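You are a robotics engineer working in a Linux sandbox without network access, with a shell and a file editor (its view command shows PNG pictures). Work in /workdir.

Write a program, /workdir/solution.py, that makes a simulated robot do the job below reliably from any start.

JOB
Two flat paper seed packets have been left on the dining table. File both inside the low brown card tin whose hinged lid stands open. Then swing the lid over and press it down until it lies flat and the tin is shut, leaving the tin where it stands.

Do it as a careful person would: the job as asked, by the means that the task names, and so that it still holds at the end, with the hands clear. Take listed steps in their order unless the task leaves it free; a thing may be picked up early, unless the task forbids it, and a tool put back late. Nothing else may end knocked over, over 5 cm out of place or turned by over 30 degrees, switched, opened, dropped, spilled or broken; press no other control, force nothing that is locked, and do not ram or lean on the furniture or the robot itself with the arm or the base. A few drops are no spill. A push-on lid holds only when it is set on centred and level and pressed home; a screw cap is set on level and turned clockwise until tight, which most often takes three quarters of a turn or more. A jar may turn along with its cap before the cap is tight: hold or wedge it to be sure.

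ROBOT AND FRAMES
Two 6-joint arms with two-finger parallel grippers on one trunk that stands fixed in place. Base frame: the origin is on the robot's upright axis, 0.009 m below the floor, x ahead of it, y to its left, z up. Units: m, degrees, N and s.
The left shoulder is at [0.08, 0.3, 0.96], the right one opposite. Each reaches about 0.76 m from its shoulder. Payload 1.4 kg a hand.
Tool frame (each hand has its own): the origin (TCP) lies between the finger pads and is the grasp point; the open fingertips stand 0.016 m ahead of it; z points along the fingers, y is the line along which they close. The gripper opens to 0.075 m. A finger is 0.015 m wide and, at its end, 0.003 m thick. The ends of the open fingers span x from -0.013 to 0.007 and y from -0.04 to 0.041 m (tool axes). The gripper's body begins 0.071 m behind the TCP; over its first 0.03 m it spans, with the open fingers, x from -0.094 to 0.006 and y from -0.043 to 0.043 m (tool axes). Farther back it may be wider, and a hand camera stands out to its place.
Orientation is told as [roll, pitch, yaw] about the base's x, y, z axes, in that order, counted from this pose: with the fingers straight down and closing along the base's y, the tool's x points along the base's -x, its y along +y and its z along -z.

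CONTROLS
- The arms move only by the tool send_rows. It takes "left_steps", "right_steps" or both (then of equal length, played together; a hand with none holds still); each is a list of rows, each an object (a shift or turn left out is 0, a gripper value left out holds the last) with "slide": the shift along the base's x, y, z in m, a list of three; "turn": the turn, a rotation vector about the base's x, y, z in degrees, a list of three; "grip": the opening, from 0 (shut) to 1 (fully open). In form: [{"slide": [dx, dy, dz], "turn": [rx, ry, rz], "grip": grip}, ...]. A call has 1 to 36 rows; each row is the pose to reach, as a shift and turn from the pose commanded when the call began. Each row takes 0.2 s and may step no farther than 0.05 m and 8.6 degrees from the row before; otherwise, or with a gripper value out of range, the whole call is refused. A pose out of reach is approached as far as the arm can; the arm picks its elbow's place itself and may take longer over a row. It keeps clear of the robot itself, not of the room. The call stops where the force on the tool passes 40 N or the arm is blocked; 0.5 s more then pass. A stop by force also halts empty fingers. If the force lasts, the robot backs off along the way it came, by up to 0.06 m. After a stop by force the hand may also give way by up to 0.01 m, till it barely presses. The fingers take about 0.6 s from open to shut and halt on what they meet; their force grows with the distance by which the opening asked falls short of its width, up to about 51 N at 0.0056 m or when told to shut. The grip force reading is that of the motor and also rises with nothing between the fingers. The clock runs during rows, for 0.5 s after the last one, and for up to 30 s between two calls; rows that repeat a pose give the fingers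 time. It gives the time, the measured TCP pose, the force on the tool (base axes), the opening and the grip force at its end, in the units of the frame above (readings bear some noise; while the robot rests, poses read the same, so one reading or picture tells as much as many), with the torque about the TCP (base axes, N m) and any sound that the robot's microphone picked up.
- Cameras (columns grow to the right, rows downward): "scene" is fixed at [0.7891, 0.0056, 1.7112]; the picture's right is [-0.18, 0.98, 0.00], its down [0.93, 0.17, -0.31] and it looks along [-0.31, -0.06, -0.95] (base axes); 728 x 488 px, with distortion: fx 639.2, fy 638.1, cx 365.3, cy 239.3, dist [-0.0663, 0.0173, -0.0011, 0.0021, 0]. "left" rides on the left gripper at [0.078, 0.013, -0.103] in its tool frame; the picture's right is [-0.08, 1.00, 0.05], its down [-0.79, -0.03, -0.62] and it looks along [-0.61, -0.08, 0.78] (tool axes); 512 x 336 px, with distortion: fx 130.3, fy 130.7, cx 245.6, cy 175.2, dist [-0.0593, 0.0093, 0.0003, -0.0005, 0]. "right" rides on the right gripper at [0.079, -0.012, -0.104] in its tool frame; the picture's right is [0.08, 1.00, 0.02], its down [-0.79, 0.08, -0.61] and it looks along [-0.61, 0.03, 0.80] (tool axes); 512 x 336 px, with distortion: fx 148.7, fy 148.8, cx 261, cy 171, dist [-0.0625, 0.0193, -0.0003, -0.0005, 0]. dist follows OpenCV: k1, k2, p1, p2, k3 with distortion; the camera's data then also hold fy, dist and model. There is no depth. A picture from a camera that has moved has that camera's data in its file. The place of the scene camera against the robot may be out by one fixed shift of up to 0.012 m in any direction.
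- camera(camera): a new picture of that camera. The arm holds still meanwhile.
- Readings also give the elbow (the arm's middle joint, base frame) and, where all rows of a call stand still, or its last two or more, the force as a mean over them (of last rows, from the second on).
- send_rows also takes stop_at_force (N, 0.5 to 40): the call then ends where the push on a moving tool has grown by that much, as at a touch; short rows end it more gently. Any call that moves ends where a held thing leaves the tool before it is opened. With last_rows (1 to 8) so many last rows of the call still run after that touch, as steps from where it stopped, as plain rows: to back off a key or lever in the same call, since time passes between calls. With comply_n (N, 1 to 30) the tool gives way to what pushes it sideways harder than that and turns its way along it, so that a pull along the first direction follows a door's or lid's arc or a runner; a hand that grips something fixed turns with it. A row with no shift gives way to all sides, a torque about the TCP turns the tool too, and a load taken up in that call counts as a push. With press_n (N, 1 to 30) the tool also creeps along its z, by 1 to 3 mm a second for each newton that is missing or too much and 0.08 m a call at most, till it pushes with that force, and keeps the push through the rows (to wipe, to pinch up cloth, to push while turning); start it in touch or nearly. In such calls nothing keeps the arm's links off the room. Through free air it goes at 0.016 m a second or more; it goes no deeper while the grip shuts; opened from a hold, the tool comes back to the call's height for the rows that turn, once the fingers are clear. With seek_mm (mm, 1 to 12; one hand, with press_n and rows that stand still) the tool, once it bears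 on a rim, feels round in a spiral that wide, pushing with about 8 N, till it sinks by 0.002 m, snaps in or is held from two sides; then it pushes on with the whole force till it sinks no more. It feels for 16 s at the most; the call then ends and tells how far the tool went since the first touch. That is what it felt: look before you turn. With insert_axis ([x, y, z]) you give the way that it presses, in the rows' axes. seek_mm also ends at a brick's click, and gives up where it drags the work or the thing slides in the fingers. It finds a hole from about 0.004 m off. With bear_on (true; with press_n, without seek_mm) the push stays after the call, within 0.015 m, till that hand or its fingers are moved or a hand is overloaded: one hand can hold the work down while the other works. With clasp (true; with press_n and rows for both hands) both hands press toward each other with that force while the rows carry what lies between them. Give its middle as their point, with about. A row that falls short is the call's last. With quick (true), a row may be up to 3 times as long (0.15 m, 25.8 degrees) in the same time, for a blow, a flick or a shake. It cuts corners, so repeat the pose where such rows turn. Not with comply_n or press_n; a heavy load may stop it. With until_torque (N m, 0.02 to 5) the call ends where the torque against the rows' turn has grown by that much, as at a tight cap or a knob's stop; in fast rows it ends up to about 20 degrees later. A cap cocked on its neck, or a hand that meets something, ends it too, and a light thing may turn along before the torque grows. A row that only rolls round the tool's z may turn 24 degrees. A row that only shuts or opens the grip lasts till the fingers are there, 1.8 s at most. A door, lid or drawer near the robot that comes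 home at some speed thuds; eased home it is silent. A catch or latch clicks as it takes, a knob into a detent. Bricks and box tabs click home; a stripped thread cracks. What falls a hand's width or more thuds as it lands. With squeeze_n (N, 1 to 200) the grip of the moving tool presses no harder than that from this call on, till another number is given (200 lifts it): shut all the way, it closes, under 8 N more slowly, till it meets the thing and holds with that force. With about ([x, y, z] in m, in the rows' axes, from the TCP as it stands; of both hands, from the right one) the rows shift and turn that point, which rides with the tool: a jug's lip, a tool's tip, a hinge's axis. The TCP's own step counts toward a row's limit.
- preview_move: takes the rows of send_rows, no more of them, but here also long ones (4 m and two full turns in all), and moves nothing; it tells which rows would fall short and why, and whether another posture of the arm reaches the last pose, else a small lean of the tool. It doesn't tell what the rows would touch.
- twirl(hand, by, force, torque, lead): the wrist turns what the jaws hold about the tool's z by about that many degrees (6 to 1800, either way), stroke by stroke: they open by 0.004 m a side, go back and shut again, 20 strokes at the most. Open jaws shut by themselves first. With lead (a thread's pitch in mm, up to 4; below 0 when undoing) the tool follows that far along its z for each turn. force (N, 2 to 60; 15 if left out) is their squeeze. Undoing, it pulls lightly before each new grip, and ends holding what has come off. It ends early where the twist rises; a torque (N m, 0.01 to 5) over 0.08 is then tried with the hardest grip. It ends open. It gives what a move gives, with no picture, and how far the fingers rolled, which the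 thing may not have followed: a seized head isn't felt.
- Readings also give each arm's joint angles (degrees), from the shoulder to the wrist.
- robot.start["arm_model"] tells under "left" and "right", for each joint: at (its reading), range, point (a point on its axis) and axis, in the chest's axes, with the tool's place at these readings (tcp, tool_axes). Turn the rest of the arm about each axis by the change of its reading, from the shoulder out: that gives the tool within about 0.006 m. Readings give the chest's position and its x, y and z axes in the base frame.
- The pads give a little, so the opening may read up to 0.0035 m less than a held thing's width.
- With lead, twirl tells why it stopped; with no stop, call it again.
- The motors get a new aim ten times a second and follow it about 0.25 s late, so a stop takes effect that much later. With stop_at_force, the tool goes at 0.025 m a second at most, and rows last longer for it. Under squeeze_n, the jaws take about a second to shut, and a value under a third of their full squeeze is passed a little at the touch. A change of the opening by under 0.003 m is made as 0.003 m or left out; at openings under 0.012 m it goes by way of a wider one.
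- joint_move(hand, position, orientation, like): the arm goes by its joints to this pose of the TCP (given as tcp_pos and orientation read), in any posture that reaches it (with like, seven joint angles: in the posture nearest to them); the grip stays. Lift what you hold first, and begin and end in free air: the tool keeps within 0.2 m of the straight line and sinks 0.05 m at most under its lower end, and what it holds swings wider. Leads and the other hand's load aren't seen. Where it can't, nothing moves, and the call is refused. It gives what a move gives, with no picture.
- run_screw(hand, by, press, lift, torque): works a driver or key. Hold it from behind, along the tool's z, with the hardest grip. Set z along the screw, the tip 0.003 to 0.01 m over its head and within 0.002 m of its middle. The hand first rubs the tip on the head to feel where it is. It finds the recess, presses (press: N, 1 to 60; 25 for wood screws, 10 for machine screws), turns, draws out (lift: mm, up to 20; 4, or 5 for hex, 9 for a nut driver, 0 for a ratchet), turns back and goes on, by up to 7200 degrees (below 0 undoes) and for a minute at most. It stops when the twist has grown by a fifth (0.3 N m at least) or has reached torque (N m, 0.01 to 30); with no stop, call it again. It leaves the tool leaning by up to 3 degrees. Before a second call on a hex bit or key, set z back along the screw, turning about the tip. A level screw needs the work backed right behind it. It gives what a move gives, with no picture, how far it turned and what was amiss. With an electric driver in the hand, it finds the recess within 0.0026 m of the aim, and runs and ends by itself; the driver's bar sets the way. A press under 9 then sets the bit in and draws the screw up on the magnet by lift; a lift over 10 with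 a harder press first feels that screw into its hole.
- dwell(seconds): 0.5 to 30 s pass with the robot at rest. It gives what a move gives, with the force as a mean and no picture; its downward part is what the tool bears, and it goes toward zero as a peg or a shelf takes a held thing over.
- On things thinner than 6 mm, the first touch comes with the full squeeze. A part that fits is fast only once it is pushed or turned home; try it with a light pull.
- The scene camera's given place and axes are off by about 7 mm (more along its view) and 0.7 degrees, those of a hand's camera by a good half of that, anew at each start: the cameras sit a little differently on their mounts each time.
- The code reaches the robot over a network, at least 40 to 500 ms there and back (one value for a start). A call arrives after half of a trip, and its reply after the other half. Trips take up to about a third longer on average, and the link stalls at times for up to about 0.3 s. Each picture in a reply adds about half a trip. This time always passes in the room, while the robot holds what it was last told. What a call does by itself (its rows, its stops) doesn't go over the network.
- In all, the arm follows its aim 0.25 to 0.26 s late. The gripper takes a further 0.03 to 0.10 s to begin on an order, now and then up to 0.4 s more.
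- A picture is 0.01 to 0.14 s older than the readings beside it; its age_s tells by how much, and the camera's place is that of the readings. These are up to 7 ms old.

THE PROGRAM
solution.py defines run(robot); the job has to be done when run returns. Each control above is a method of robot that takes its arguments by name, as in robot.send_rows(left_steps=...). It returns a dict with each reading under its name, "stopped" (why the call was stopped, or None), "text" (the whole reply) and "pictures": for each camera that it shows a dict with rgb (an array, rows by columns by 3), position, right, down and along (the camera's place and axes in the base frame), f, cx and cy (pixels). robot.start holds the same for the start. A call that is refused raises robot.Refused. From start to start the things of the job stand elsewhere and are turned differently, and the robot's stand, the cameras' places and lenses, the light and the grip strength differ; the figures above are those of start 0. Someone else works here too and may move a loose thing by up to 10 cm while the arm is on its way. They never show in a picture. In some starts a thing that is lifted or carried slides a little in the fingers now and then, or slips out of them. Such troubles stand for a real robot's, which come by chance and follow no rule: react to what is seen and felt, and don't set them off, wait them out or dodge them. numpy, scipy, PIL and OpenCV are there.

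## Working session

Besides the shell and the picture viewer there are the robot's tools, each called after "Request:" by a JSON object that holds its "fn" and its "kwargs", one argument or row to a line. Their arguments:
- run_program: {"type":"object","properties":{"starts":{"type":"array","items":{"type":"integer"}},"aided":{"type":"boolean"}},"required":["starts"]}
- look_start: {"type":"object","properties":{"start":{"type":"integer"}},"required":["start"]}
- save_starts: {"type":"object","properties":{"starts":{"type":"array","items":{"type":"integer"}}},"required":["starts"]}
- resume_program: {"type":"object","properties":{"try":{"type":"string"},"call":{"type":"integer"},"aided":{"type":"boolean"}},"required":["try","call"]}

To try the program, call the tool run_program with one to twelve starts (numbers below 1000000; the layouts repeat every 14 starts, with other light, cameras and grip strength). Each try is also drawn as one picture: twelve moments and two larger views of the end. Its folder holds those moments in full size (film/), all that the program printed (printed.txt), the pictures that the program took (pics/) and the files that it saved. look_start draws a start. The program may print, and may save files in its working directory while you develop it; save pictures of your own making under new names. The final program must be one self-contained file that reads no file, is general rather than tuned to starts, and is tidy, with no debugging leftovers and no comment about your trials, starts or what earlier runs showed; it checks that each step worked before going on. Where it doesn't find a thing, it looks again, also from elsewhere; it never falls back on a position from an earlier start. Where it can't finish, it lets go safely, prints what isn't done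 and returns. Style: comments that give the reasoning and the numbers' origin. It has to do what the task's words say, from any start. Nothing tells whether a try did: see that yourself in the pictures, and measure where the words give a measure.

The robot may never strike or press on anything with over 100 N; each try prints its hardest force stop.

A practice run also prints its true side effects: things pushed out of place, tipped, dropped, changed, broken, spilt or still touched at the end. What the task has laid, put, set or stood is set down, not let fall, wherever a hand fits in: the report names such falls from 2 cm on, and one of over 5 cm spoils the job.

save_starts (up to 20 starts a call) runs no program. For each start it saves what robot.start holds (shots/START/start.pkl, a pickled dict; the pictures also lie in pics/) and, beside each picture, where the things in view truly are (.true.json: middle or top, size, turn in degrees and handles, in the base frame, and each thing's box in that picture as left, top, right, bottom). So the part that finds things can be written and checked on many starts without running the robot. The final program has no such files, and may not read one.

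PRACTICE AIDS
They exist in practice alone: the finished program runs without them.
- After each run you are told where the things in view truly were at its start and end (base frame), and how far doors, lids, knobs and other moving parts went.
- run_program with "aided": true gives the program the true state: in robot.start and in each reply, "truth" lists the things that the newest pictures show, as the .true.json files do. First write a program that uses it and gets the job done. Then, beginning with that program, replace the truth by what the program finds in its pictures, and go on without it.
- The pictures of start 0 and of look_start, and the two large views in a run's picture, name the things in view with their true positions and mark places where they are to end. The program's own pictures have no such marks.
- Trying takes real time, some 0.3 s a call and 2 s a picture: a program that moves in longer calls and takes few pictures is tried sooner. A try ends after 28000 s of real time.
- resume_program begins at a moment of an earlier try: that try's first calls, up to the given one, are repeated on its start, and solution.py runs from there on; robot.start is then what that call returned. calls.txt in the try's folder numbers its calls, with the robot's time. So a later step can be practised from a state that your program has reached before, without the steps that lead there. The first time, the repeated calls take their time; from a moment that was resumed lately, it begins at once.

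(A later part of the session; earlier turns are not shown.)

```bash
cd /workdir && cat parts/p6_plan.py
```

```text
# ---------------------------------------------------------------- planning

RANDOM = np.random.default_rng(0)
CLUTTER_HEIGHT = 0.07   # bowls, plates and racks
OVERHANG_INWARD = 0.013  # a packet's middle stays this far on the table, so that it cannot tip
PRESS_OFFSET = 0.009    # the sliding fingers bear this far behind the middle, over the table
LID_STANDOFF = 0.022
SLIDE_OPENING, PINCH_OPENING, RELEASE_OPENING = 0.03, 0.055, 0.025


class Clutter:
    """Where the table bears other things than the tin and the packets."""

    def __init__(self, scene, wood, edge, packets, arms):
        self.grid = level_grid([0.55, 0, TABLE_Z + CLUTTER_HEIGHT / 2], 0.6, 0.005)
        colours, shown = scene.colours(self.grid)
        # China, cloth and metal are all much less yellow than the wood.
        other = shown & ((colours - wood) @ [1, 0, -1] < -0.2) & (edge.inward(self.grid) > 0.1)
        rays = self.grid - scene.position
        rays /= norm(rays, axis=2, keepdims=True)
        known = [(p.centre, 0.04) for p in packets] + [ball for arm in arms for ball in arm.bulk()]
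        for centre, radius in known:
            other &= norm(np.cross(rays, centre - scene.position), axis=2) > radius + 0.02
        other = cv2.morphologyEx(np.uint8(other), cv2.MORPH_OPEN, np.ones((3, 3)))
        self.distance = cv2.distanceTransform(1 - other, cv2.DIST_L2, 3) * 0.005

    def gap(self, points):
        cells = np.clip((points - self.grid[0, 0])[..., :2] / 0.005, 0, len(self.grid) - 1).astype(int)
        # Seen aslant, a thing's top and foot lie up to 0.02 m from where the grid puts them.
        return np.maximum(self.distance[cells[..., 0], cells[..., 1]] - 0.02,
                          points[..., 2] - TABLE_Z - CLUTTER_HEIGHT)


def shortfall(value, wanted):
    """A cost that is 0 from the wanted value up, and 1 where the value is down to 0."""
    return np.maximum(1 - value / wanted, 0) ** 2


def held_outline(packet, tip, tool):
    """A packet's outline in the tool frame, once jaws at this pose have shut on it."""
    tilt = Rotation.align_vectors(tool[:, 1] * np.sign(tool[2, 1]), UP)[0]
    return tilt.apply((packet_outline(packet.centre, packet.yaw) - tip) * [1, 1, 0]) @ tool + TIP


@dataclass
class Plan:
    cost: float  # BARRED or more if it cannot be carried out
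    arm: Arm
    tips: np.ndarray
    tools: np.ndarray


BARRED = 10.0


class Planner:
    """Chooses one arm's poses and ways among the table, the tin and the robot itself."""

    def __init__(self, arm, other, edge, tin, clutter):
        self.arm, self.chain, self.other = arm, arm.chain, other.bulk()
        self.edge, self.tin, self.clutter = edge, tin, clutter

    def gaps(self, joints, hand, tin):
        """For each posture and ball, the gaps to table, walls, lid, robot and clutter."""
        read, radii = self.chain.balls(joints.reshape(-1, 6), hand)
        read = read.reshape(joints.shape[:-1] + (-1, 3))
        points = read + self.arm.shift
        height = points[..., 2] - TABLE_Z
        table = box_gap(np.stack([self.edge.inward(points), height], axis=-1), [0, -1], [2, 0])
        walls = np.hypot(tin.outside(points) + 0.002, np.maximum(height - tin.height, 0)) - 0.002
        lid = box_gap((points - tin.hinge) @ tin.lid_axes,
                      [-tin.width - 0.012, -tin.length / 2, -0.003], [0, tin.length / 2, 0.003])
        # The arms' mounting plate, the column and mast, and the unseen room at either side.
        robot = np.minimum(box_gap(read, [-0.08, -0.43, 0.82], [0.16, 0.43, 0.865]),
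                           np.minimum(norm(read[..., :2], axis=-1) - 0.07, 0.65 - np.abs(read[..., 1])))
        for centre, radius in self.other:
            robot = np.minimum(robot, norm(read - centre, axis=-1) - radius)
        return np.array([table, walls, lid, robot - 0.005, self.clutter.gap(points)]) - radii

    def route(self, goal, hand):
        """Stations that lead to a posture: by one more posture where the direct way is tight."""
        start = self.arm.joints
        # No ball need keep farther off than it is at the ends of the way.
        wanted = np.minimum(self.gaps(np.array([start, goal]), hand, self.tin).min(axis=1), 0.035) - 0.005
        vias = (start + goal) / 2 + (np.linspace(0, 1, 400)[:, None]
                                     * RANDOM.normal(0, [25, 40, 40, 30, 25, 25], (400, 6)))
        vias = np.clip(vias, self.chain.low + 3, self.chain.high - 3)
        share = np.linspace(0, 1, 16)[:, None, None]
        ways = np.vstack([start + share * (vias - start), goal + share * (vias - goal)])
        spare = np.minimum((self.gaps(ways, hand, self.tin) - wanted[:, None, None]).min(axis=(0, 1, 3)), 0)
        best = np.argmin(norm(vias - start, axis=1) + norm(vias - goal, axis=1) - 2e4 * spare)
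        if spare[best] < -0.008:
            raise Setback("there is no clear way for the arm")
        return [vias[best], goal]

    def choose(self, design, ranges, hand, tin=None, wanted=(0.015, 0.02, 0.025, 0.025, 0.01)):
        """Random search for the best series of poses. `design` turns columns of values from
        `ranges` into tips, tool axes and a cost; tight gaps and joints near their ends add to it."""
        def rate(values):
            tips, tools, costs = design(*values.T[..., None])
            tools = np.broadcast_to(tools, tips.shape + (3,))
            joints = self.chain.solve(tips.reshape(-1, 3) - self.arm.shift, tools.reshape(-1, 3, 3))
            joints = joints.reshape(len(values), -1, 6)
            slack = self.chain.slack(joints).min(axis=1)
            costs = costs.ravel() + shortfall(slack, 12) + 3 * BARRED * (slack < 3)
            if slack.max() >= 3:
                gaps = self.gaps(joints[slack >= 3], hand, tin or self.tin).min(axis=(2, 3)).T
                costs[slack >= 3] += (np.minimum(shortfall(gaps, wanted), [5, 5, 5, 5, 1]).sum(axis=1)
                                      + BARRED * (gaps[:, :4].min(axis=1) < 0.002))
            return costs, tips, tools

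        low, high = np.array(ranges, float).T
        values = RANDOM.uniform(low, high, (6000, len(low)))
        for spread in (0.08, 0.04, 0.02, 0.01):
            best = values[np.argsort(rate(values)[0])[:30]]
            near = np.repeat(best, 20, axis=0) + RANDOM.normal(0, spread * (high - low), (600, len(low)))
            values = np.vstack([best, np.clip(near, low, high)])
        costs, tips, tools = rate(values)
        best = costs.argmin()
        plan = Plan(costs[best], self.arm, tips[best], tools[best]); self.dbg = plan.dbg = values[best]; return plan  #D
        return Plan(costs[best], self.arm, tips[best], tools[best])

    def sight(self, target):
        """A pose from which the hand's camera looks steeply down on a place."""
        ray = np.array([-0.37, 0, 0.93])  # in the picture, and in front of the fingers

        def design(yaw, pitch, spin, distance):
            tools = tool_axes(yaw, pitch, spin)
            eye = target - distance[..., None] * (tools @ ray)
            sides = (np.stack(np.broadcast_arrays(eye, target)) - self.tin.hinge) @ self.tin.lid_axes[:, 2]
            return (eye + tools @ (TIP - CAMERA), tools,
                    2 * (1 + (tools @ ray)[..., 2]) + (sides[0] * sides[1] < 0))

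        return self.choose(design, [(-180, 180), (20, 90), (-180, 180), (0.22, 0.3)],
                           hand_balls(FULL_OPENING))

    def slide(self, packet, along):
        """Over the packet, onto it, by a way point to the edge, and out over the edge."""
        edge, share = self.edge, np.array([0, 0, 0.25, 0.5, 0.75, 1, 1])
        goals = edge.point(along, np.array([0.045, OVERHANG_INWARD])) + PACKET_THICK * UP
        if norm(packet.centre - goals[1]) < 0.035 and abs(wrap(edge.yaw - packet.yaw, 180)) < 30:
            goals[0] = edge.point(along, max(edge.inward(packet.centre), 0.025)) + PACKET_THICK * UP

        def design(yaw, first_pitch, last_pitch, flip, sense, dx, dy, late):
            bend = np.stack([dx, dy, 0 * dx], axis=-1) * (1 - np.abs(2 * share - 1))[:, None]
            centres = packet.centre + share[:, None] * (goals[0] - packet.centre) + bend
            centres[:, -1] = goals[1]
            turned = ((edge.yaw - packet.yaw) % 180 - 180 * (sense > 0))
            to_turn = turned * (1 - share ** np.exp(late))
            tips = centres + PRESS_OFFSET * heading(edge.yaw - to_turn)
            tips[:, 0] += 0.06 * UP
            pitch = first_pitch + share * (last_pitch - first_pitch)
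            outline = packet_outline(centres, edge.yaw - to_turn)[:, 2:]
            cost = (norm(np.diff(centres, axis=1), axis=2).sum(axis=1)
                    + 0.4 * (((90 - pitch) / 45) ** 2).mean(axis=1)
                    + (0.4 * (turned / 180) ** 2 + 0.01 * late ** 2)[:, 0]
                    + shortfall(self.tin.outside(outline).min(axis=(1, 2)), 0.02)
                    + shortfall(self.clutter.gap(outline).min(axis=2) + 0.04, 0.05).mean(axis=1)
                    + shortfall(edge.inward(centres[:, 2:-1]).min(axis=1), 0.03))
            return tips, tool_axes(yaw + turned - to_turn, pitch, 180 * (flip > 0)), cost

        hand = hand_balls(FULL_OPENING)
        return self.choose(design, [(-180, 180), (40, 90), (60, 100), (-2, 1), (-1, 1),
                                    (-0.12, 0.12), (-0.12, 0.12), (-1, 1)], hand[hand[:, 2] < -0.02])

    def pinch(self, packet, side):
        """Over the table, over and then beside the overhanging end, round it, and up with it."""
        edge, now = self.edge, self.edge.along(packet.centre)
        inward, sideways = heading(edge.yaw), heading(edge.yaw + 90)

        def design(along, yaw, pitch, roll, hover):
            tools = tool_axes(edge.yaw + yaw, pitch, side * (90 + roll))
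            grasp = edge.point(along, -0.005) + 0.008 * UP
            beside = grasp - 0.045 * heading(edge.yaw + yaw) - 0.008 * inward
            tips = np.hstack([grasp + hover[..., None] * inward + 0.1 * UP, beside + 0.06 * UP,
                              beside, grasp, grasp + 0.04 * UP + 0.015 * inward])
            # Jaws that are not level tilt the packet; its far end would dig this deep into the table.
            normal = tools[..., 1] / tools[..., 2:, 1]
            dig = np.maximum(0.06 * normal @ inward + PACKET_WIDTH / 2 * np.abs(normal @ sideways), 0)
            lane = edge.point(now + np.linspace(0.2, 1, 5) * (along - now), 0.045)
            cost = ((dig / 0.06) ** 2 + 0.5 * (normal[..., :2] ** 2).sum(axis=-1) + np.abs(along - now)
                    + 0.2 * shortfall(hover, 0.1)
                    + 3 * shortfall(self.tin.outside(lane).min(axis=1, keepdims=True), 0.09))
            return tips, tools, cost

        hand = hand_balls(PINCH_OPENING)
        plan = self.choose(design, [(edge.ends[0] + 0.04, edge.ends[1] - 0.04), (-95, 95), (8, 50),
                                    (-25, 25), (0.02, 0.1)], hand[hand[:, 2] < -0.02])
        # How the packet sits in the hand decides how well it can be laid down.
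        ready = Packet(edge.point(edge.along(plan.tips[3]), OVERHANG_INWARD), edge.yaw, 0)
        plan.own = plan.cost  #D
        plan.cost += self.lay(held_outline(ready, plan.tips[3], plan.tools[3]), 0).cost
        return plan

    def lay(self, outline, end):
        """Over the tin, into it, down onto its floor, back off the packet, and up.

        The walls keep the jaws steep, and the limp packet sags toward their lower side. So the
        last stretch runs square to the jaws: the floor then straightens the packet, where a
        plain descent would curl it."""
        tin = self.tin
        face = np.cross(outline[5] - outline[0], outline[2] - outline[0])

        def design(yaw, pitch, spin, x, y):
            tools = tool_axes(yaw, pitch, spin)
            normal = tools @ face / norm(face)
            points = (outline - TIP) @ tools[:, 0].swapaxes(1, 2)
            lowest = points[..., 2:].min(axis=1, keepdims=True)
            rise = points[..., 2:] - lowest
            lying = points - rise * normal / (1.001 + normal[..., 2:])  # once it has tipped flat
            down = (tin.point(np.stack([x, y, 0.001 - lowest[..., 0]], axis=-1))
                    - lying.mean(axis=1, keepdims=True) * [1, 1, 0])
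            near, back = down + 0.025 * normal + 0.012 * UP, down - 0.035 * tools[..., 2]
            tips = np.hstack([near + (tin.height + 0.02) * UP, near, down, back, back + 0.06 * UP])
            cost = ((rise.mean(axis=1) / 0.04) ** 2 + 3 * (normal[..., 2] - 0.45) ** 2
                    + shortfall(-tin.outside(down + lying).max(axis=1, keepdims=True), 0.018)
                    + shortfall(-tin.outside(near + points).max(axis=1, keepdims=True), 0.018)
                    + 0.05 * ((y - end * 0.03) / 0.03) ** 2)
            return tips, tools, cost

        return self.choose(design, [(-180, 180), (35, 90), (-180, 180), (-0.02, 0.02), (-0.04, 0.04)],
                           hand_balls(RELEASE_OPENING), wanted=(0.008, 0.015, 0.02, 0.025, 0.01))

    def swing_lid(self):
        """Behind the lid with shut fingers, and round with it till it is nearly down."""
        tin = replace(self.tin, lid=np.r_[self.tin.lid, self.tin.lid, np.linspace(self.tin.lid, 20, 5)])
        share = np.r_[0, 0, np.linspace(0, 1, 5)]

        def design(yaw, pitch, spin, radius, y, steeper):
            tools = tool_axes(yaw, pitch + share * steeper, spin)
            tips = tin.lid_point(np.stack([-radius, y, LID_STANDOFF + 0 * y], axis=-1))
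            tips[:, :2] += np.array([[0.05], [0.025]]) * (0.4 * UP - tools[:, :2, :, 2])
            return tips, tools, 3 * (tin.width - radius) + np.abs(y) + 0.05 * (steeper / 30) ** 2

        side = tin.length / 2 - 0.022
        return self.choose(design, [(-180, 180), (0, 90), (-180, 180), (0.06, tin.width - 0.018),
                                    (-side, side), (0, 30)], hand_balls(0), tin,
                           (0.02, 0.02, LID_STANDOFF - 0.006, 0.025, 0.01))

    def press_lid(self):
        """Over the lid's free edge, and on it."""
        tin = replace(self.tin, lid=0.0)
        spot = tin.lid_point([0.011 - tin.width, 0, 0.003])

        def design(yaw, pitch, spin):
            tools = tool_axes(yaw, pitch, spin)
            _, _, points, axes = self.chain.forward(self.chain.solve(spot - self.arm.shift, tools[:, 0]))
            # The soft wrist bends least where the push passes close by its axes.
            levers = np.cross(axes, spot - points)[:, 3:, 2]
            tips = np.tile(spot + np.array([[0.07], [0.02]]) * UP, (len(tools), 1, 1))
            return tips, tools, ((levers / 0.15) ** 2).sum(axis=1)

        plan = self.choose(design, [(-180, 180), (35, 90), (-180, 180)], hand_balls(0), tin,
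                           (0.02, 0.015, 0.015, 0.025, 0.01))
        plan.tips[1] = spot
        return plan
```

```bash
cd /workdir && cat parts/p7_job.py dev/hook.py dev/build.sh dev/last.sh dev/pics.py dev/ld.py
```

```text
# ---------------------------------------------------------------- the job

PACKETS = 2
PARKED = np.array([0.0, 5.0, 88.0, 84.0, 90.0, 0.0])  # drawn up and back, out of the picture


class Job:
    def __init__(self, robot):
        self.robot = robot
        self.table = TableMap(View(robot.start["pictures"]["scene"]))
        self.arms = [Arm(robot, side, self.table) for side in ("left", "right")]
        self.edge = self.tin = self.clutter = None
        self.filed = []

    def scene(self):
        return View(self.robot.camera(camera="scene")["pictures"]["scene"])

    def planner(self, arm):
        other, = (a for a in self.arms if a is not arm)
        return Planner(arm, other, self.edge, self.tin, self.clutter)

    def plan(self, step, *variants, arms=None):
        best = min((step(self.planner(arm), *details) for arm in arms or self.arms
                    for details in variants or [()]), key=lambda p: p.cost)
        say(step.__name__, best.arm.side, "cost %.2f" % best.cost, best.dbg)  #D
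        if best.cost >= BARRED:
            raise Setback(f"no arm has a clear pose for the step '{step.__name__}'")
        return best

    def approach(self, plan, load=np.zeros((0, 4))):
        """Go to a plan's first pose and return the hand camera's view from there."""
        arm = plan.arm
        goal = arm.postures(plan.tips[:1], plan.tools[:1])[0]
        arm.swing(self.planner(arm).route(goal, np.vstack([hand_balls(arm.opening), load])))
        return arm.look()

    def park(self, arm):
        if np.abs(arm.joints - PARKED).max() > 5:
            arm.swing(self.planner(arm).route(PARKED, hand_balls(arm.opening)) if self.clutter else [PARKED])
        if arm.opening < FULL_OPENING - 0.002:
            arm.grip(FULL_OPENING)

    def survey(self):
        """Take stock with the arms out of the way; returns the packets seen outside the tin."""
        for arm in self.arms:
            self.park(arm)
        scene = self.scene()
        self.table.add(scene)
        self.edge = self.edge or find_edge(scene, self.table)
        score, self.tin = find_tin(scene, self.table.colour, self.edge)
        packets = [p for p in find_packets(scene, [0.5, 0, TABLE_Z + PACKET_THICK], 0.45)
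                   if self.edge.inward(p.centre) > 0 and self.tin.outside(p.centre) > 0]
        self.clutter = Clutter(scene, self.table.colour, self.edge, packets, self.arms)
        say("survey", self.edge, "tin %.2f" % score, self.tin, packets)  #D
        return packets

    def track(self, view, packet, reach=0.012):
        """The packet as seen now. Fingers may hide half of it, so a weak match will do."""
        found = find_packets(view, packet.centre, reach, packet.yaw + np.arange(-24, 25, 8), 0.3)
        say("  track", found[:1], [self.edge.inward(p.centre) for p in found[:1]])  #D
        if not found:
            raise Setback("the packet is no longer where it was")
        return found[0]

    def slide(self, packet, along):
        """Slide a packet under two fingertips until one end juts over the table's edge."""
        plan = self.plan(Planner.slide, (packet, along))
        arm, tips, tools = plan.arm, plan.tips, plan.tools
        self.track(self.approach(plan), packet)
        for height, opening in ((0.025, FULL_OPENING), (0.008, SLIDE_OPENING)):
            arm.move(tips[1] + height * UP, tools[1], opening=opening)
            self.track(arm.look(), packet)
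        goal = self.edge.point(along, OVERHANG_INWARD) + PACKET_THICK * UP
        push, sink = -1.5 * UP, -0.001 * UP
        try:
            arm.move(tips[1] + sink, tools[1], step=0.003, push=push)
            arm.move(tips[2:-1] + sink, tools[2:-1], step=0.008, push=push)
            packet = Packet(tips[-2] - PRESS_OFFSET * heading(self.edge.yaw),
                            packet.yaw + bearing(tools[-1][:, 1]) - bearing(tools[1][:, 1]), 0)
            for _ in range(4):
                packet = self.track(arm.look(), packet, 0.02)
                state("drag", arm)  #D
                if self.edge.inward(packet.centre) < OVERHANG_INWARD + 0.006:
                    break
                square = wrap(self.edge.yaw - packet.yaw, 180)
                tip = goal + turn([0, 0, square]) @ (arm.tip - packet.centre) * [1, 1, 0] + sink
                spun = bearing(arm.tool[:, 1]) + square - bearing(tools[-1][:, 1])
                arm.move(tip, turn([0, 0, spun]) @ tools[-1], step=0.005, push=push)
                packet = Packet(goal, packet.yaw + square, 0)
                goal = goal - 0.002 * heading(self.edge.yaw)  # friction holds the soft wrist back
            arm.move(arm.tip, push=push)  # a strained arm would flick the packet as it lifts
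        finally:
            arm.move(arm.tip + 0.05 * UP, step=0.008)
        arm.grip(FULL_OPENING)
        packet = self.track(arm.look(), packet)
        self.park(arm)
        return packet

    def pick(self, packet):
        """Bring a packet to the edge and take it by its faces; returns the arm and the
        packet's outline in its tool frame."""
        edge = self.edge
        plan = self.plan(Planner.pinch, (packet, 1), (packet, -1))
        arm, tool = plan.arm, plan.tools[0]
        packet = self.slide(packet, edge.along(plan.tips[3]))
        if edge.inward(packet.centre) > OVERHANG_INWARD + 0.009:
            raise Setback("too little of the packet juts over the edge")
        self.approach(plan)
        tips = plan.tips + (edge.along(packet.centre) - edge.along(plan.tips[3])) * heading(edge.yaw + 90)
        arm.move(tips[1], tool, opening=PINCH_OPENING)
        self.track(arm.look(), packet)
        state("over", arm)  #D
        arm.move(tips[2], tool, step=0.01)
        arm.move(tips[3], tool, step=0.008)
        arm.grip(0, squeeze_n=8)
        state("gripped", arm, 1)  #D
        outline = held_outline(packet, arm.tip, arm.tool)
        arm.move(tips[4], tool, step=0.008)
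        arm.move(tips[0], tool)
        state("lifted", arm, 1, outline)  #D
        return arm, outline

    def lay(self, arm, outline):
        plan = self.plan(Planner.lay, (outline, 0), arms=[arm])
        tips, tool = plan.tips, plan.tools[0]
        self.approach(plan, np.column_stack([outline, np.full(len(outline), 0.01)]))
        state("above tin", arm, 0, outline)  #D
        arm.move(tips[1], tool, step=0.01)
        arm.look()
        state("near", arm, 0, outline)  #D
        arm.move(tips[2], tool, step=0.005)
        state("down", arm, 1, outline)  #D
        arm.grip(RELEASE_OPENING, squeeze_n=200)
        state("opened", arm, 1)  #D
        arm.move(tips[3], tool, step=0.005)
        arm.move(tips[4], tool)
        state("out", arm, 1)  #D
        self.filed.append(outline)

    def shut_lid(self):
        plan = self.plan(Planner.swing_lid)
        arm, tips, tools = plan.arm, plan.tips, plan.tools
        arm.grip(0)
        self.approach(plan)
        state("by lid", arm)  #D
        arm.move(tips[1:3], tools[1:3], step=0.01)
        state("behind lid", arm)  #D
        spot = (tips[2] - self.tin.hinge) @ self.tin.lid_axes * [1, 1, 0] + 0.004 * UP
        arc = replace(self.tin, lid=np.linspace(self.tin.lid, 20, 5)).lid_point(spot)
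        arm.move(arc, tools[2:], step=0.008)
        arm.move(tips[-1] + 0.03 * UP, tools[-1])
        state("swung", arm, 1)  #D
        self.tin.lid = 20.0
        self.park(arm)
        plan = self.plan(Planner.press_lid)
        arm, (above, spot), tool = plan.arm, plan.tips, plan.tools[0]
        self.approach(plan)
        arm.move(spot + 0.04 * UP, tool, opening=0)
        arm.look()
        arm.move(spot, tool, step=0.005)
        for force in (4, 8, 12, 16, 21, 26, 32):
            arm.move(spot, tool, push=-force * UP)
            state(f"press {force}", arm)  #D
            if "click" in arm.reply.get("heard", ""):
                break
        arm.move(spot, tool)
        arm.move(above, tool)
        self.park(arm)


def run(robot):
    job = Job(robot)
    watch(job)  #D
    for _ in range(4):
        try:
            packets = job.survey()
            if not packets:
                return job.shut_lid()
            job.lay(*job.pick(packets[0]))
        except Setback as trouble:
            print("Setback:", trouble)
            say("SETBACK", trouble)  #D


import pickle, builtins, dataclasses
_OUT=open('out.txt','w');_S=_J=None
def _f(x):
    if dataclasses.is_dataclass(x): return type(x).__name__[0]+_f(astuple(x))
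    if isinstance(x,(list,tuple,np.ndarray)): return '['+' '.join(map(_f,x))+']'
    if isinstance(x,(float,np.floating)): return '%.3f'%x if abs(x)<1 else '%.1f'%x
    return str(x)
def say(*a): builtins.print(len(_S.log)-1,*map(_f,a),file=_OUT,flush=True)
def watch(j):
    global _J;_J=j
def _mm(x): return [int(round(v*1000)) for v in x]
def state(tag,a,pic=0,outline=None):
    T=_S.T
    if pic and T: _S.camera(camera=a.side)
    o=a.reply;E=_J.edge;out=[tag,'tip',_mm([E.inward(a.tip),E.along(a.tip),a.tip[2]-TABLE_Z]),'w%.1f'%(a.opening*1000),o[a.side+'_gripper_force'],'F',[round(f) for f in o[a.side+'_force']],o.get('heard','')]
    if T and 'recipes tin' in T:
        z0=T['recipes tin']['foot_top_z'][0]
        if 'lid' in tag or 'press' in tag or 'swung' in tag: out+=['lid',T['recipes tin lid']['now'],T['recipes tin']['centre'],T['recipes tin']['tilt']]
        else:
            P=min((T[n] for n in T if 'packet' in n),key=lambda p:norm(p['centre']-a.read_tcp))
            out+=['rel',_mm((P['centre']-a.read_tcp)@a.read_tool),'z',_mm([P['centre'][2]-z0]+[c[2]-z0 for c in P.get('corners',[])])]
            if outline is not None: out+=['exp',_mm(outline.mean(0)),_mm((a.tip+(outline[[0,2,5,7]]-TIP)@a.tool.T)[:,2]-TABLE_Z)]
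    say(*out)
class Spy:
    def __init__(s,r): s.r=r;s.start=r.start;s.Refused=r.Refused;s.log=[('start',{},r.start)];s.T={};s._t(r.start)
    def _t(s,o):
        for x in o.get('truth',[]): s.T[x['name']]=x
    def __getattr__(s,n):
        def f(**k):
            o=getattr(s.r,n)(**k);s.log.append((n,k,o));s._t(o)
            if o.get('heard'): say('HEARD',o['heard'])
            return o
        return f
_run=run
def run(robot):
    global _S;_S=Spy(robot)
    try: _run(_S)
    finally: pickle.dump(_S.log,open('log.pkl','wb'))
#!/bin/bash
cd /workdir
if [ "$1" = final ]; then cat parts/p*.py | grep -v '#D$' > solution.py; else cat parts/p*.py dev/hook.py $1 > solution.py; fi
python -m py_compile solution.py
#!/bin/bash
# out.txt of the newest run_program call
n=$(ls /workdir/runs | sort | tail -1 | cut -d_ -f1)
for d in /workdir/runs/${n}_*; do echo "== $d"; cat $d/out.txt; done
from ld import *
# pics.py COLS run:idx,idx ; scene pictures are cropped round the last moved tool
ims=[]
for a in sys.argv[2:]:
    r,idx=a.split(':');L=pickle.load(open(glob.glob(f'/workdir/runs/{r}')[0]+'/log.pkl','rb'))
    for i in map(int,idx.split(',')):
        while L[i][0]!='camera': i-=1
        s=L[i][1]['camera'];v=View(L[i][2]['pictures'][s]);im=bgr(v.log);j=i
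        while L[j][0]!='send_rows': j-=1
        if s=='scene':
            side='left' if 'left_steps' in L[j][1] else 'right';p=np.array(L[j][2][side+'_tcp_pos'])
            if p[2]<1: im=cv2.getRectSubPix(im,(192,126),tuple(v.project(p)))
        im=cv2.resize(im,(450,296),interpolation=cv2.INTER_CUBIC);cv2.putText(im,f'{i} {s}',(4,16),0,0.55,(255,0,0),2);ims.append(im)
mont(ims,'/workdir/pics/z.png',int(sys.argv[1]),450)
import sys,pickle,json,glob,time,types
sys.path.insert(0,'/workdir/dev')
from mont import mont
_m=types.ModuleType('sol');sys.modules['sol']=_m
_m.say=_m.state=_m.watch=lambda *a:None
for _f in sorted(glob.glob('/workdir/parts/p*.py')): exec(compile(open(_f).read(),_f,'exec'),_m.__dict__)
from sol import *
import sol
np.set_printoptions(precision=3,suppress=True,linewidth=200)
def shot(st):
    d=pickle.load(open(f'/workdir/shots/{st}/start.pkl','rb'))
    return d,{x['name']:x for x in json.load(open(f'/workdir/shots/{st}/pics/000_scene.true.json'))['things']}
def bgr(lg): return np.clip(np.exp(lg)-8,0,255).astype(np.uint8)[...,::-1].copy()
PK=('packet of broad bean seed','packet of runner seed')
```

```bash
cd /workdir && cat parts/p4_tin.py; for s in 0 4; do echo == $s; cat runs/014_start$s/out.txt | cut -c1-230; done
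```

```text
# ---------------------------------------------------------------- finding the tin

@dataclass
class Tin:
    """Its own axes: x from the front to the hinge, y along the hinge, z up from the table.
    Its size varies, its proportions (1 : 0.687 : 0.311) do not."""
    x: float
    y: float
    yaw: float
    length: float
    lid: float  # degrees open

    @property
    def width(self):
        return 0.687 * self.length

    @property
    def height(self):
        return 0.311 * self.length

    def point(self, local):
        return np.asarray(local) @ turn([0, 0, self.yaw]).T + [self.x, self.y, TABLE_Z]

    @property
    def lid_axes(self):
        """The tin's axes, turned with the lid: its free edge is at -x, its outer face at +z."""
        return turn([0, 0, self.yaw]) @ turn(np.multiply.outer(self.lid, [0, 1, 0]))

    @property
    def hinge(self):
        return self.point([self.width / 2 + 0.002, 0, self.height + 0.002])

    def lid_point(self, local):
        return apply(self.lid_axes, np.asarray(local)) + self.hinge

    def outside(self, points):
        """How far points lie outside the walls, seen from above; negative inside them."""
        half = np.array([self.width, self.length]) / 2
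        return box_gap(((points - self.point([0, 0, 0])) @ turn([0, 0, self.yaw]))[..., :2], -half, half)


def redness(colours, wood):
    """How much redder than the table: 0.4 to 1 for the tin's walls, under 0.15 for wood."""
    return np.clip((colours - wood) @ [1.0, -0.5, -0.5], 0.12, 0.7)


# The least and the most redness of tab, lid, floor, inner walls, outer walls, room and table.
FACE_REDNESS = np.float32([[0.12, 0.3, 0.12, 0.55, 0.45, 0.12, 0.12],
                           [0.7, 0.7, 0.55, 0.7, 0.7, 0.35, 0.15]])


class TinPicture:
    """The redness round a place, on a grid that faces the camera, to fit a tin to."""

    def __init__(self, view, wood, edge, middle, half, pitch):
        self.eye, self.pitch = view.position, pitch
        sight = middle - self.eye
        across = np.cross(sight, view.axes[:, 1])
        self.axes = nearest_rotation([across, np.cross(sight, across), sight])
        self.distance = norm(sight)
        grid = level_grid([0, 0, self.distance], half, pitch)
        self.places = np.float32(grid.reshape(-1, 3) / [1, 1, self.distance]).T
        rays = grid @ self.axes
        colours, shown = view.colours(self.eye + rays)
        self.red = np.float32(redness(colours, wood))
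        tone = colours - wood
        robot = (tone[..., 0] < -0.5) & (tone[..., 0] < tone[..., 1] - 0.02)  # dark and grey
        self.shown = np.float32(shown & ~robot).ravel()
        self.slopes = rays / np.minimum(rays[..., 2:], -1e-3)
        self.off_table = edge.inward(self.level(TABLE_Z)).ravel() < 0

    def level(self, z):
        """Where each cell's ray meets this height."""
        return self.eye + self.slopes * (z - self.eye[2])

    def cover(self, points):
        """The share of each cell that the hull of these points hides."""
        local = (points - self.eye) @ self.axes.T
        hull = cv2.convexHull(np.float32(local[:, :2] / local[:, 2:] * self.distance))[:, 0]
        hull = np.column_stack([hull, np.ones(len(hull))])
        sides = np.cross(hull, np.roll(hull, -1, axis=0))
        sides /= norm(sides[:, :2], axis=1, keepdims=True) * 2.5 * self.pitch
        return np.clip(0.5 + (np.float32(sides) @ self.places).min(axis=0), 0, 1)

    def faces(self, tin):
        """Each cell's share of tab, lid, floor, inner walls, outer walls, room and table."""
        def outline(inset, *heights):
            x, y = (np.array([-1, 1]) * (side / 2 - inset) for side in (tin.width, tin.length))
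            cut = np.array([-0.005, 0.005])  # the corners are rounded
            return tin.point(np.vstack([corners(x - cut, y, heights), corners(x, y - cut, heights)]))

        ends, front = (-tin.length / 2, tin.length / 2), -tin.width - 0.002
        tab = corners((front - 0.011, front), (-0.014, 0.014), (-0.002, 0.01))
        plate = corners((front, -0.002), ends, (-0.002, 0.002))
        mouth = self.cover(outline(0.003, tin.height))
        faces, free = [], self.shown
        for face in (self.cover(tin.lid_point(tab)), self.cover(tin.lid_point(plate)),
                     mouth * self.cover(outline(0.003, 0.003)), mouth,
                     self.cover(outline(0, 0, tin.height)), self.off_table, 1.0):
            faces.append(free * face)
            free = free - faces[-1]
        return np.array(faces)

    def misfit(self, tin):
        """What is left when each face is painted in its mean redness."""
        faces, red = self.faces(tin), self.red.ravel()
        paint = faces ** 2 @ red / ((faces ** 2).sum(axis=1) + 1e-6)
        return red * self.shown - np.clip(paint, *FACE_REDNESS) @ faces

    def slide(self, tin, reach):
        """This tin, shifted to where it best matches in its usual colours."""
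        n = round(reach / self.pitch)
        look = (FACE_REDNESS.mean(axis=0) @ self.faces(tin)).reshape(self.red.shape)
        j, i = cv2.minMaxLoc(cv2.matchTemplate(self.red, look[n:-n, n:-n], cv2.TM_CCOEFF_NORMED))[3]
        rim, mid = self.level(TABLE_Z + tin.height), len(look) // 2
        dx, dy, _ = rim[mid + i - n, mid + j - n] - rim[mid, mid]
        return replace(tin, x=tin.x + dx, y=tin.y + dy)

    def fit(self, tin, rounds):
        """The share of the picture's variance that the best tin near this one explains, and it."""
        first = np.array(astuple(tin))
        change = robust_fit(lambda x: self.misfit(Tin(*first + x)) / 0.4, np.zeros(5),
                            [0.02, 0.02, 20.0, 0.003, 10.0], rounds)
        tin = Tin(*first + change)
        bare = self.misfit(replace(tin, x=tin.x + 0.5))
        return 1 - np.sum(self.misfit(tin) ** 2) / (np.sum(bare ** 2) + 1.0), tin


def find_tin(scene, wood, edge):
    grid = level_grid([0.45, 0, TABLE_Z + 0.06], 0.4, 0.005)
    colours, shown = scene.colours(grid)
    mass = blur((redness(colours, wood) - 0.12) * shown * (edge.inward(grid) > 0.02), 8)
    peaks = np.argwhere((mass == cv2.dilate(mass, np.ones((21, 21)))) & (mass > 0.03))
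    found = []
    for i, j in sorted(peaks, key=lambda p: -mass[tuple(p)])[:3]:
        coarse = TinPicture(scene, wood, edge, grid[i, j], 0.22, 0.005)
        fits = [coarse.fit(coarse.slide(Tin(*grid[i, j, :2], yaw, 0.163, 97.0), 0.08), 4)
                for yaw in range(-180, 180, 20)]
        fits.sort(key=lambda f: -f[0])
        fine = TinPicture(scene, wood, edge, fits[0][1].point([0.02, 0, 0.07]), 0.15, 0.0015)
        distinct = []
        for _, tin in fits:
            if len(distinct) < 2 and all(abs(wrap(tin.yaw - t.yaw)) > 20 for t in distinct):
                distinct.append(tin)
        found += [fine.fit(tin, 8) for tin in distinct]
    return max(found, key=lambda f: f[0], default=(0.0, None))
== 0
3 survey E[-1.2 0.361 [-0.312 0.376]] tin 0.90 T[0.639 -0.008 105.4 0.171 97.1] [P[[0.589 -0.262 0.755] 170 0.748] P[[0.563 0.175 0.755] 85 0.723]]
3 pinch right cost 1.19 [-0.272 73.3 9.8 15.4 0.023]
3 slide right cost 0.23 [72.8 80.7 88.0 0.528 -0.964 -0.057 -0.002 0.431]
5   track [P[[0.588 -0.262 0.755] 170 0.795]] [0.232]
7   look right True [210 210] 0 [3.3 -3.0 -3.2]
7   track [P[[0.588 -0.262 0.755] 170 0.750]] [0.232]
9   track [P[[0.588 -0.262 0.755] 170 0.508]] [0.232]
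13   track [P[[0.408 -0.280 0.755] 165.8 0.473]] [0.053]
13 drag tip [51 -273 5] w30.2 0.100 F [4 -1 -1]  rel [5 7 13] z [3 2 1 3 1]
15   track [P[[0.373 -0.281 0.755] 173.8 0.452]] [0.018]
15 drag tip [14 -274 3] w30.2 0.000 F [1 0 0]  rel [3 8 14] z [2 0 -3 3 1]
19   track [P[[0.372 -0.282 0.755] 173.8 0.781]] [0.016]
25   look right True [14 14] 0 [0.570 -0.629 -3.5]
25   track [P[[0.373 -0.283 0.755] 177.8 0.715]] [0.018]
25 over tip [-22 -320 64] w54.6 0.000 F [0 2 4]  rel [13 61 73] z [2 0 -2 3 1]
29 gripped tip [-3 -274 12] w2.0 11.1 F [-1 0 1]  rel [17 8 17] z [11 8 18 7 4]
32 lifted tip [19 -273 108] w2.0 11.3 F [1 -2 -3]  rel [6 17 15] z [96 105 114 73 63] exp [24 0 21] [116 127 97 109]
32 lay right cost 1.13 [66.9 36.6 -60.7 -0.004 0.006]
35   look right True [29 29] 0 [0.218 9.3 2.7]
35 above tin tip [285 32 158] w2.2 11.7 F [-9 -3 -2]  rel [10 13 18] z [140 143 158 119 119] exp [24 0 21] [114 138 156 180]
37   look right False None 0 None
37 near tip [288 20 77] w2.2 11.8 F [2 1 0]  rel [7 13 18] z [60 62 76 41 41] exp [24 0 21] [35 61 73 99]
39 down tip [270 13 42] w2.2 11.3 F [-2 0 0]  rel [5 9 17] z [29 8 42 28 20] exp [24 0 21] [-1 26 38 65]
41 opened tip [269 14 41] w25.2 0.000 F [-2 0 0]  rel [4 39 20] z [7 8 8 7 13]
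44 out tip [260 -14 122] w25.2 0.100 F [1 1 -3]  rel [26 78 93] z [7 5 8 6 11]
47 survey E[-1.2 0.361 [-0.312 0.376]] tin 0.87 T[0.639 -0.008 105.4 0.170 97.4] [P[[0.563 0.175 0.755] 85 0.723]]
47 pinch right cost 2.07 [0.190 52.2 31.0 -6.9 0.096]
47 slide left cost 0.28 [-91.1 88.1 94.2 0.827 0.766 -0.047 0.004 -0.391]
49   track [P[[0.563 0.175 0.755] 84 0.702]] [0.198]
51   look left True [223 226] 2 [-1.0 -3.0 -0.692]
51   track [P[[0.563 0.175 0.755] 85 0.638]] [0.198]
53   track [] []
53 SETBACK the packet is no longer where it was
56 survey E[-1.2 0.361 [-0.312 0.376]] tin 0.87 T[0.639 -0.008 105.4 0.170 97.4] [P[[0.563 0.175 0.755] 85 0.725]]
56 pinch right cost 2.18 [0.204 81.6 15.9 3.5 0.072]
56 slide left cost 0.29 [-78.6 83.0 92.1 0.697 0.383 0.024 -0.006 0.611]
58   track [P[[0.563 0.175 0.755] 85 0.671]] [0.198]
60   track [P[[0.563 0.175 0.755] 84 0.631]] [0.198]
62   track [] []
62 SETBACK the packet is no longer where it was
65 survey E[-1.2 0.361 [-0.312 0.376]] tin 0.87 T[0.639 -0.008 105.4 0.170 97.4] [P[[0.563 0.175 0.755] 85 0.724]]
65 pinch right cost 2.32 [0.214 80.8 16.6 4.7 0.080]
65 slide left cost 0.30 [-5.7 74.6 91.8 -0.870 0.583 -0.047 0.008 0.072]
67   track [P[[0.563 0.175 0.755] 85 0.733]] [0.198]
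69   track [P[[0.563 0.175 0.755] 85 0.706]] [0.198]
71   track [P[[0.562 0.175 0.755] 84 0.493]] [0.197]
74   track [P[[0.423 0.192 0.755] 1.8 0.385]] [0.057]
74 drag tip [64 208 4] w29.7 0.000 F [4 -1 0]  rel [3 -3 16] z [3 2 2 2 2]
76   track [P[[0.387 0.203 0.755] -4.2 0.336]] [0.022]
76 drag tip [27 216 5] w29.7 0.000 F [4 -1 1]  rel [4 -3 17] z [2 2 0 3 2]
78   track [P[[0.382 0.203 0.755] -5.2 0.332]] [0.016]
78 drag tip [21 216 5] w29.7 0.100 F [3 -2 0]  rel [4 -3 17] z [2 1 -1 2 2]
82   track [P[[0.382 0.203 0.755] -6.2 0.693]] [0.016]
88   look right True [58 58] 0 [2.3 -3.8 1.1]
88   track [P[[0.383 0.202 0.755] -1.2 0.611]] [0.018]
88 over tip [-18 164 71] w54.9 0.100 F [0 0 2]  rel [19 48 77] z [1 -2 -4 2 2]
92 gripped tip [-5 211 7] w1.7 50.6 F [-1 0 1]  rel [16 -4 13] z [6 6 13 8 2]
95 lifted tip [75 211 106] w2.0 10.8 F [0 0 -4]  rel [2 11 14] z [89 100 111 67 53] exp [26 0 19] [112 97 117 101]
95 lay right cost 2.64 [62.6 43.2 -62.6 -0.007 0.025]
97 above tin tip [282 28 142] w2.0 11.4 F [-7 -3 0]  rel [13 12 20] z [126 134 113 113 123] exp [26 0 19] [165 131 136 101]
99   look right True [41 41] 0 [-4.3 -0.079 2.2]
99 near tip [267 19 73] w2.0 11.7 F [11 5 -1]  rel [11 14 17] z [57 65 44 45 55] exp [26 0 19] [96 62 67 33]
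101 down tip [256 11 46] w2.0 11.3 F [10 5 -2]  rel [9 11 15] z [34 44 51 25 27] exp [26 0 19] [69 35 40 6]
103 opened tip [255 12 46] w24.9 0.100 F [0 1 0]  rel [14 31 33] z [7 5 7 7 11]
106 out tip [242 -12 123] w24.9 0.000 F [-4 -2 -3]  rel [25 72 99] z [8 11 7 8 7]
== 4
3 survey E[-4.7 0.399 [-0.280 0.376]] tin 0.94 T[0.628 -0.058 -1.6 0.158 91.7] [P[[0.484 0.160 0.755] 165 0.756] P[[0.643 -0.273 0.755] 355 0.752]]
3 pinch right cost 1.06 [0.211 82.9 15.7 1.6 0.089]
3 slide left cost 0.06 [-10.9 90.0 90.2 -1.0 -0.890 -0.004 0.003 0.044]
5   track [P[[0.484 0.160 0.755] 164 0.752]] [0.070]
7   look left True [201 201] 1 [1.2 0.537 -3.0]
7   track [P[[0.484 0.160 0.755] 164 0.744]] [0.070]
9   track [P[[0.483 0.160 0.755] 164 0.631]] [0.069]
12   track [P[[0.465 0.171 0.755] 174.3 0.506]] [0.051]
12 drag tip [57 207 4] w29.9 0.100 F [6 -3 -1]  rel [12 2 16] z [2 2 1 4 4]
14   track [P[[0.432 0.178 0.755] 171.3 0.537]] [0.017]
14 drag tip [22 213 4] w29.9 0.000 F [5 0 -1]  rel [9 4 16] z [2 1 0 4 2]
18   track [P[[0.432 0.178 0.755] 172.3 0.771]] [0.017]
24   look right True [22 22] 0 [-0.775 0.769 -0.613]
24   track [P[[0.435 0.177 0.755] 174.3 0.577]] [0.020]
24 over tip [-19 169 68] w55.0 0.000 F [3 1 -4]  rel [37 59 79] z [2 1 0 2 1]
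28 gripped tip [-6 212 5] w1.8 10.2 F [0 -1 2]  rel [31 6 20] z [5 6 13 5 1]
31 lifted tip [83 213 108] w1.8 10.2 F [-5 -3 0]  rel [8 26 21] z [88 107 117 62 88] exp [28 0 19] [102 116 101 115]
31 lay right cost 0.90 [13.0 49.1 -65.9 -0.010 -0.005]
33 above tin tip [248 1 138] w1.8 10.8 F [0 1 1]  rel [19 22 23] z [121 126 114 114 127] exp [28 0 19] [98 135 124 162]
35 near tip [256 -1 67] w1.8 9.9 F [-5 -1 2]  rel [19 22 22] z [50 53 43 43 55] exp [28 0 19] [27 65 51 90]
37 down tip [236 5 41] w1.8 10.7 F [7 4 -1]  rel [28 7 22] z [31 58 29 7 29] exp [28 0 19] [0 39 25 64]
39 opened tip [236 4 39] w24.8 0.000 F [-1 0 0]  rel [27 12 23] z [26 18 52 27 6]
42 out tip [215 -2 130] w24.8 0.100 F [-3 -2 -3]  rel [48 68 112] z [10 5 20 15 8]
45 survey E[-4.7 0.399 [-0.280 0.376]] tin 0.92 T[0.628 -0.058 -1.6 0.157 92.0] [P[[0.643 -0.273 0.755] 355 0.753]]
45 pinch right cost 1.09 [-0.140 -43.0 18.7 9.9 0.092]
45 slide right cost 0.33 [0.598 60.5 97.3 -0.715 -0.309 -0.046 0.022 -0.044]
47   track [P[[0.642 -0.272 0.755] 355 0.725]] [0.263]
49   look right True [85 85] 1 [0.149 -3.5 1.6]
49   track [P[[0.642 -0.272 0.755] 355 0.734]] [0.263]
51   track [P[[0.642 -0.272 0.755] 355 0.629]] [0.263]
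55   look right True [151 151] 1 [2.2 3.3 -1.2]
55   track [] []
56 SETBACK the packet is no longer where it was
59 survey E[-4.7 0.399 [-0.280 0.376]] tin 0.92 T[0.628 -0.058 -1.6 0.157 92.0] [P[[0.441 -0.174 0.755] 1 0.743]]
59 pinch right cost 1.07 [-0.229 -65.2 16.5 25.0 0.039]
59 slide right cost 0.12 [-101.3 90.0 90.0 0.750 0.705 0.004 0.020 0.026]
61   track [P[[0.441 -0.174 0.755] 1 0.693]] [0.055]
63   track [P[[0.442 -0.174 0.755] 1 0.615]] [0.055]
65   track [] []
65 SETBACK the packet is no longer where it was
68 survey E[-4.7 0.399 [-0.280 0.376]] tin 0.92 T[0.628 -0.058 -1.6 0.157 92.0] [P[[0.441 -0.174 0.755] 1 0.744]]
68 pinch right cost 1.11 [-0.126 -42.3 18.9 14.0 0.090]
68 slide right cost 0.05 [-1.1 89.3 89.4 -1.6 0.195 0.004 -0.006 0.003]
70   track [P[[0.441 -0.174 0.755] 1 0.667]] [0.055]
72   track [P[[0.441 -0.174 0.755] 1 0.641]] [0.055]
74   track [P[[0.441 -0.174 0.755] 3 0.337]] [0.055]
77   track [] []
78 SETBACK the packet is no longer where it was
```

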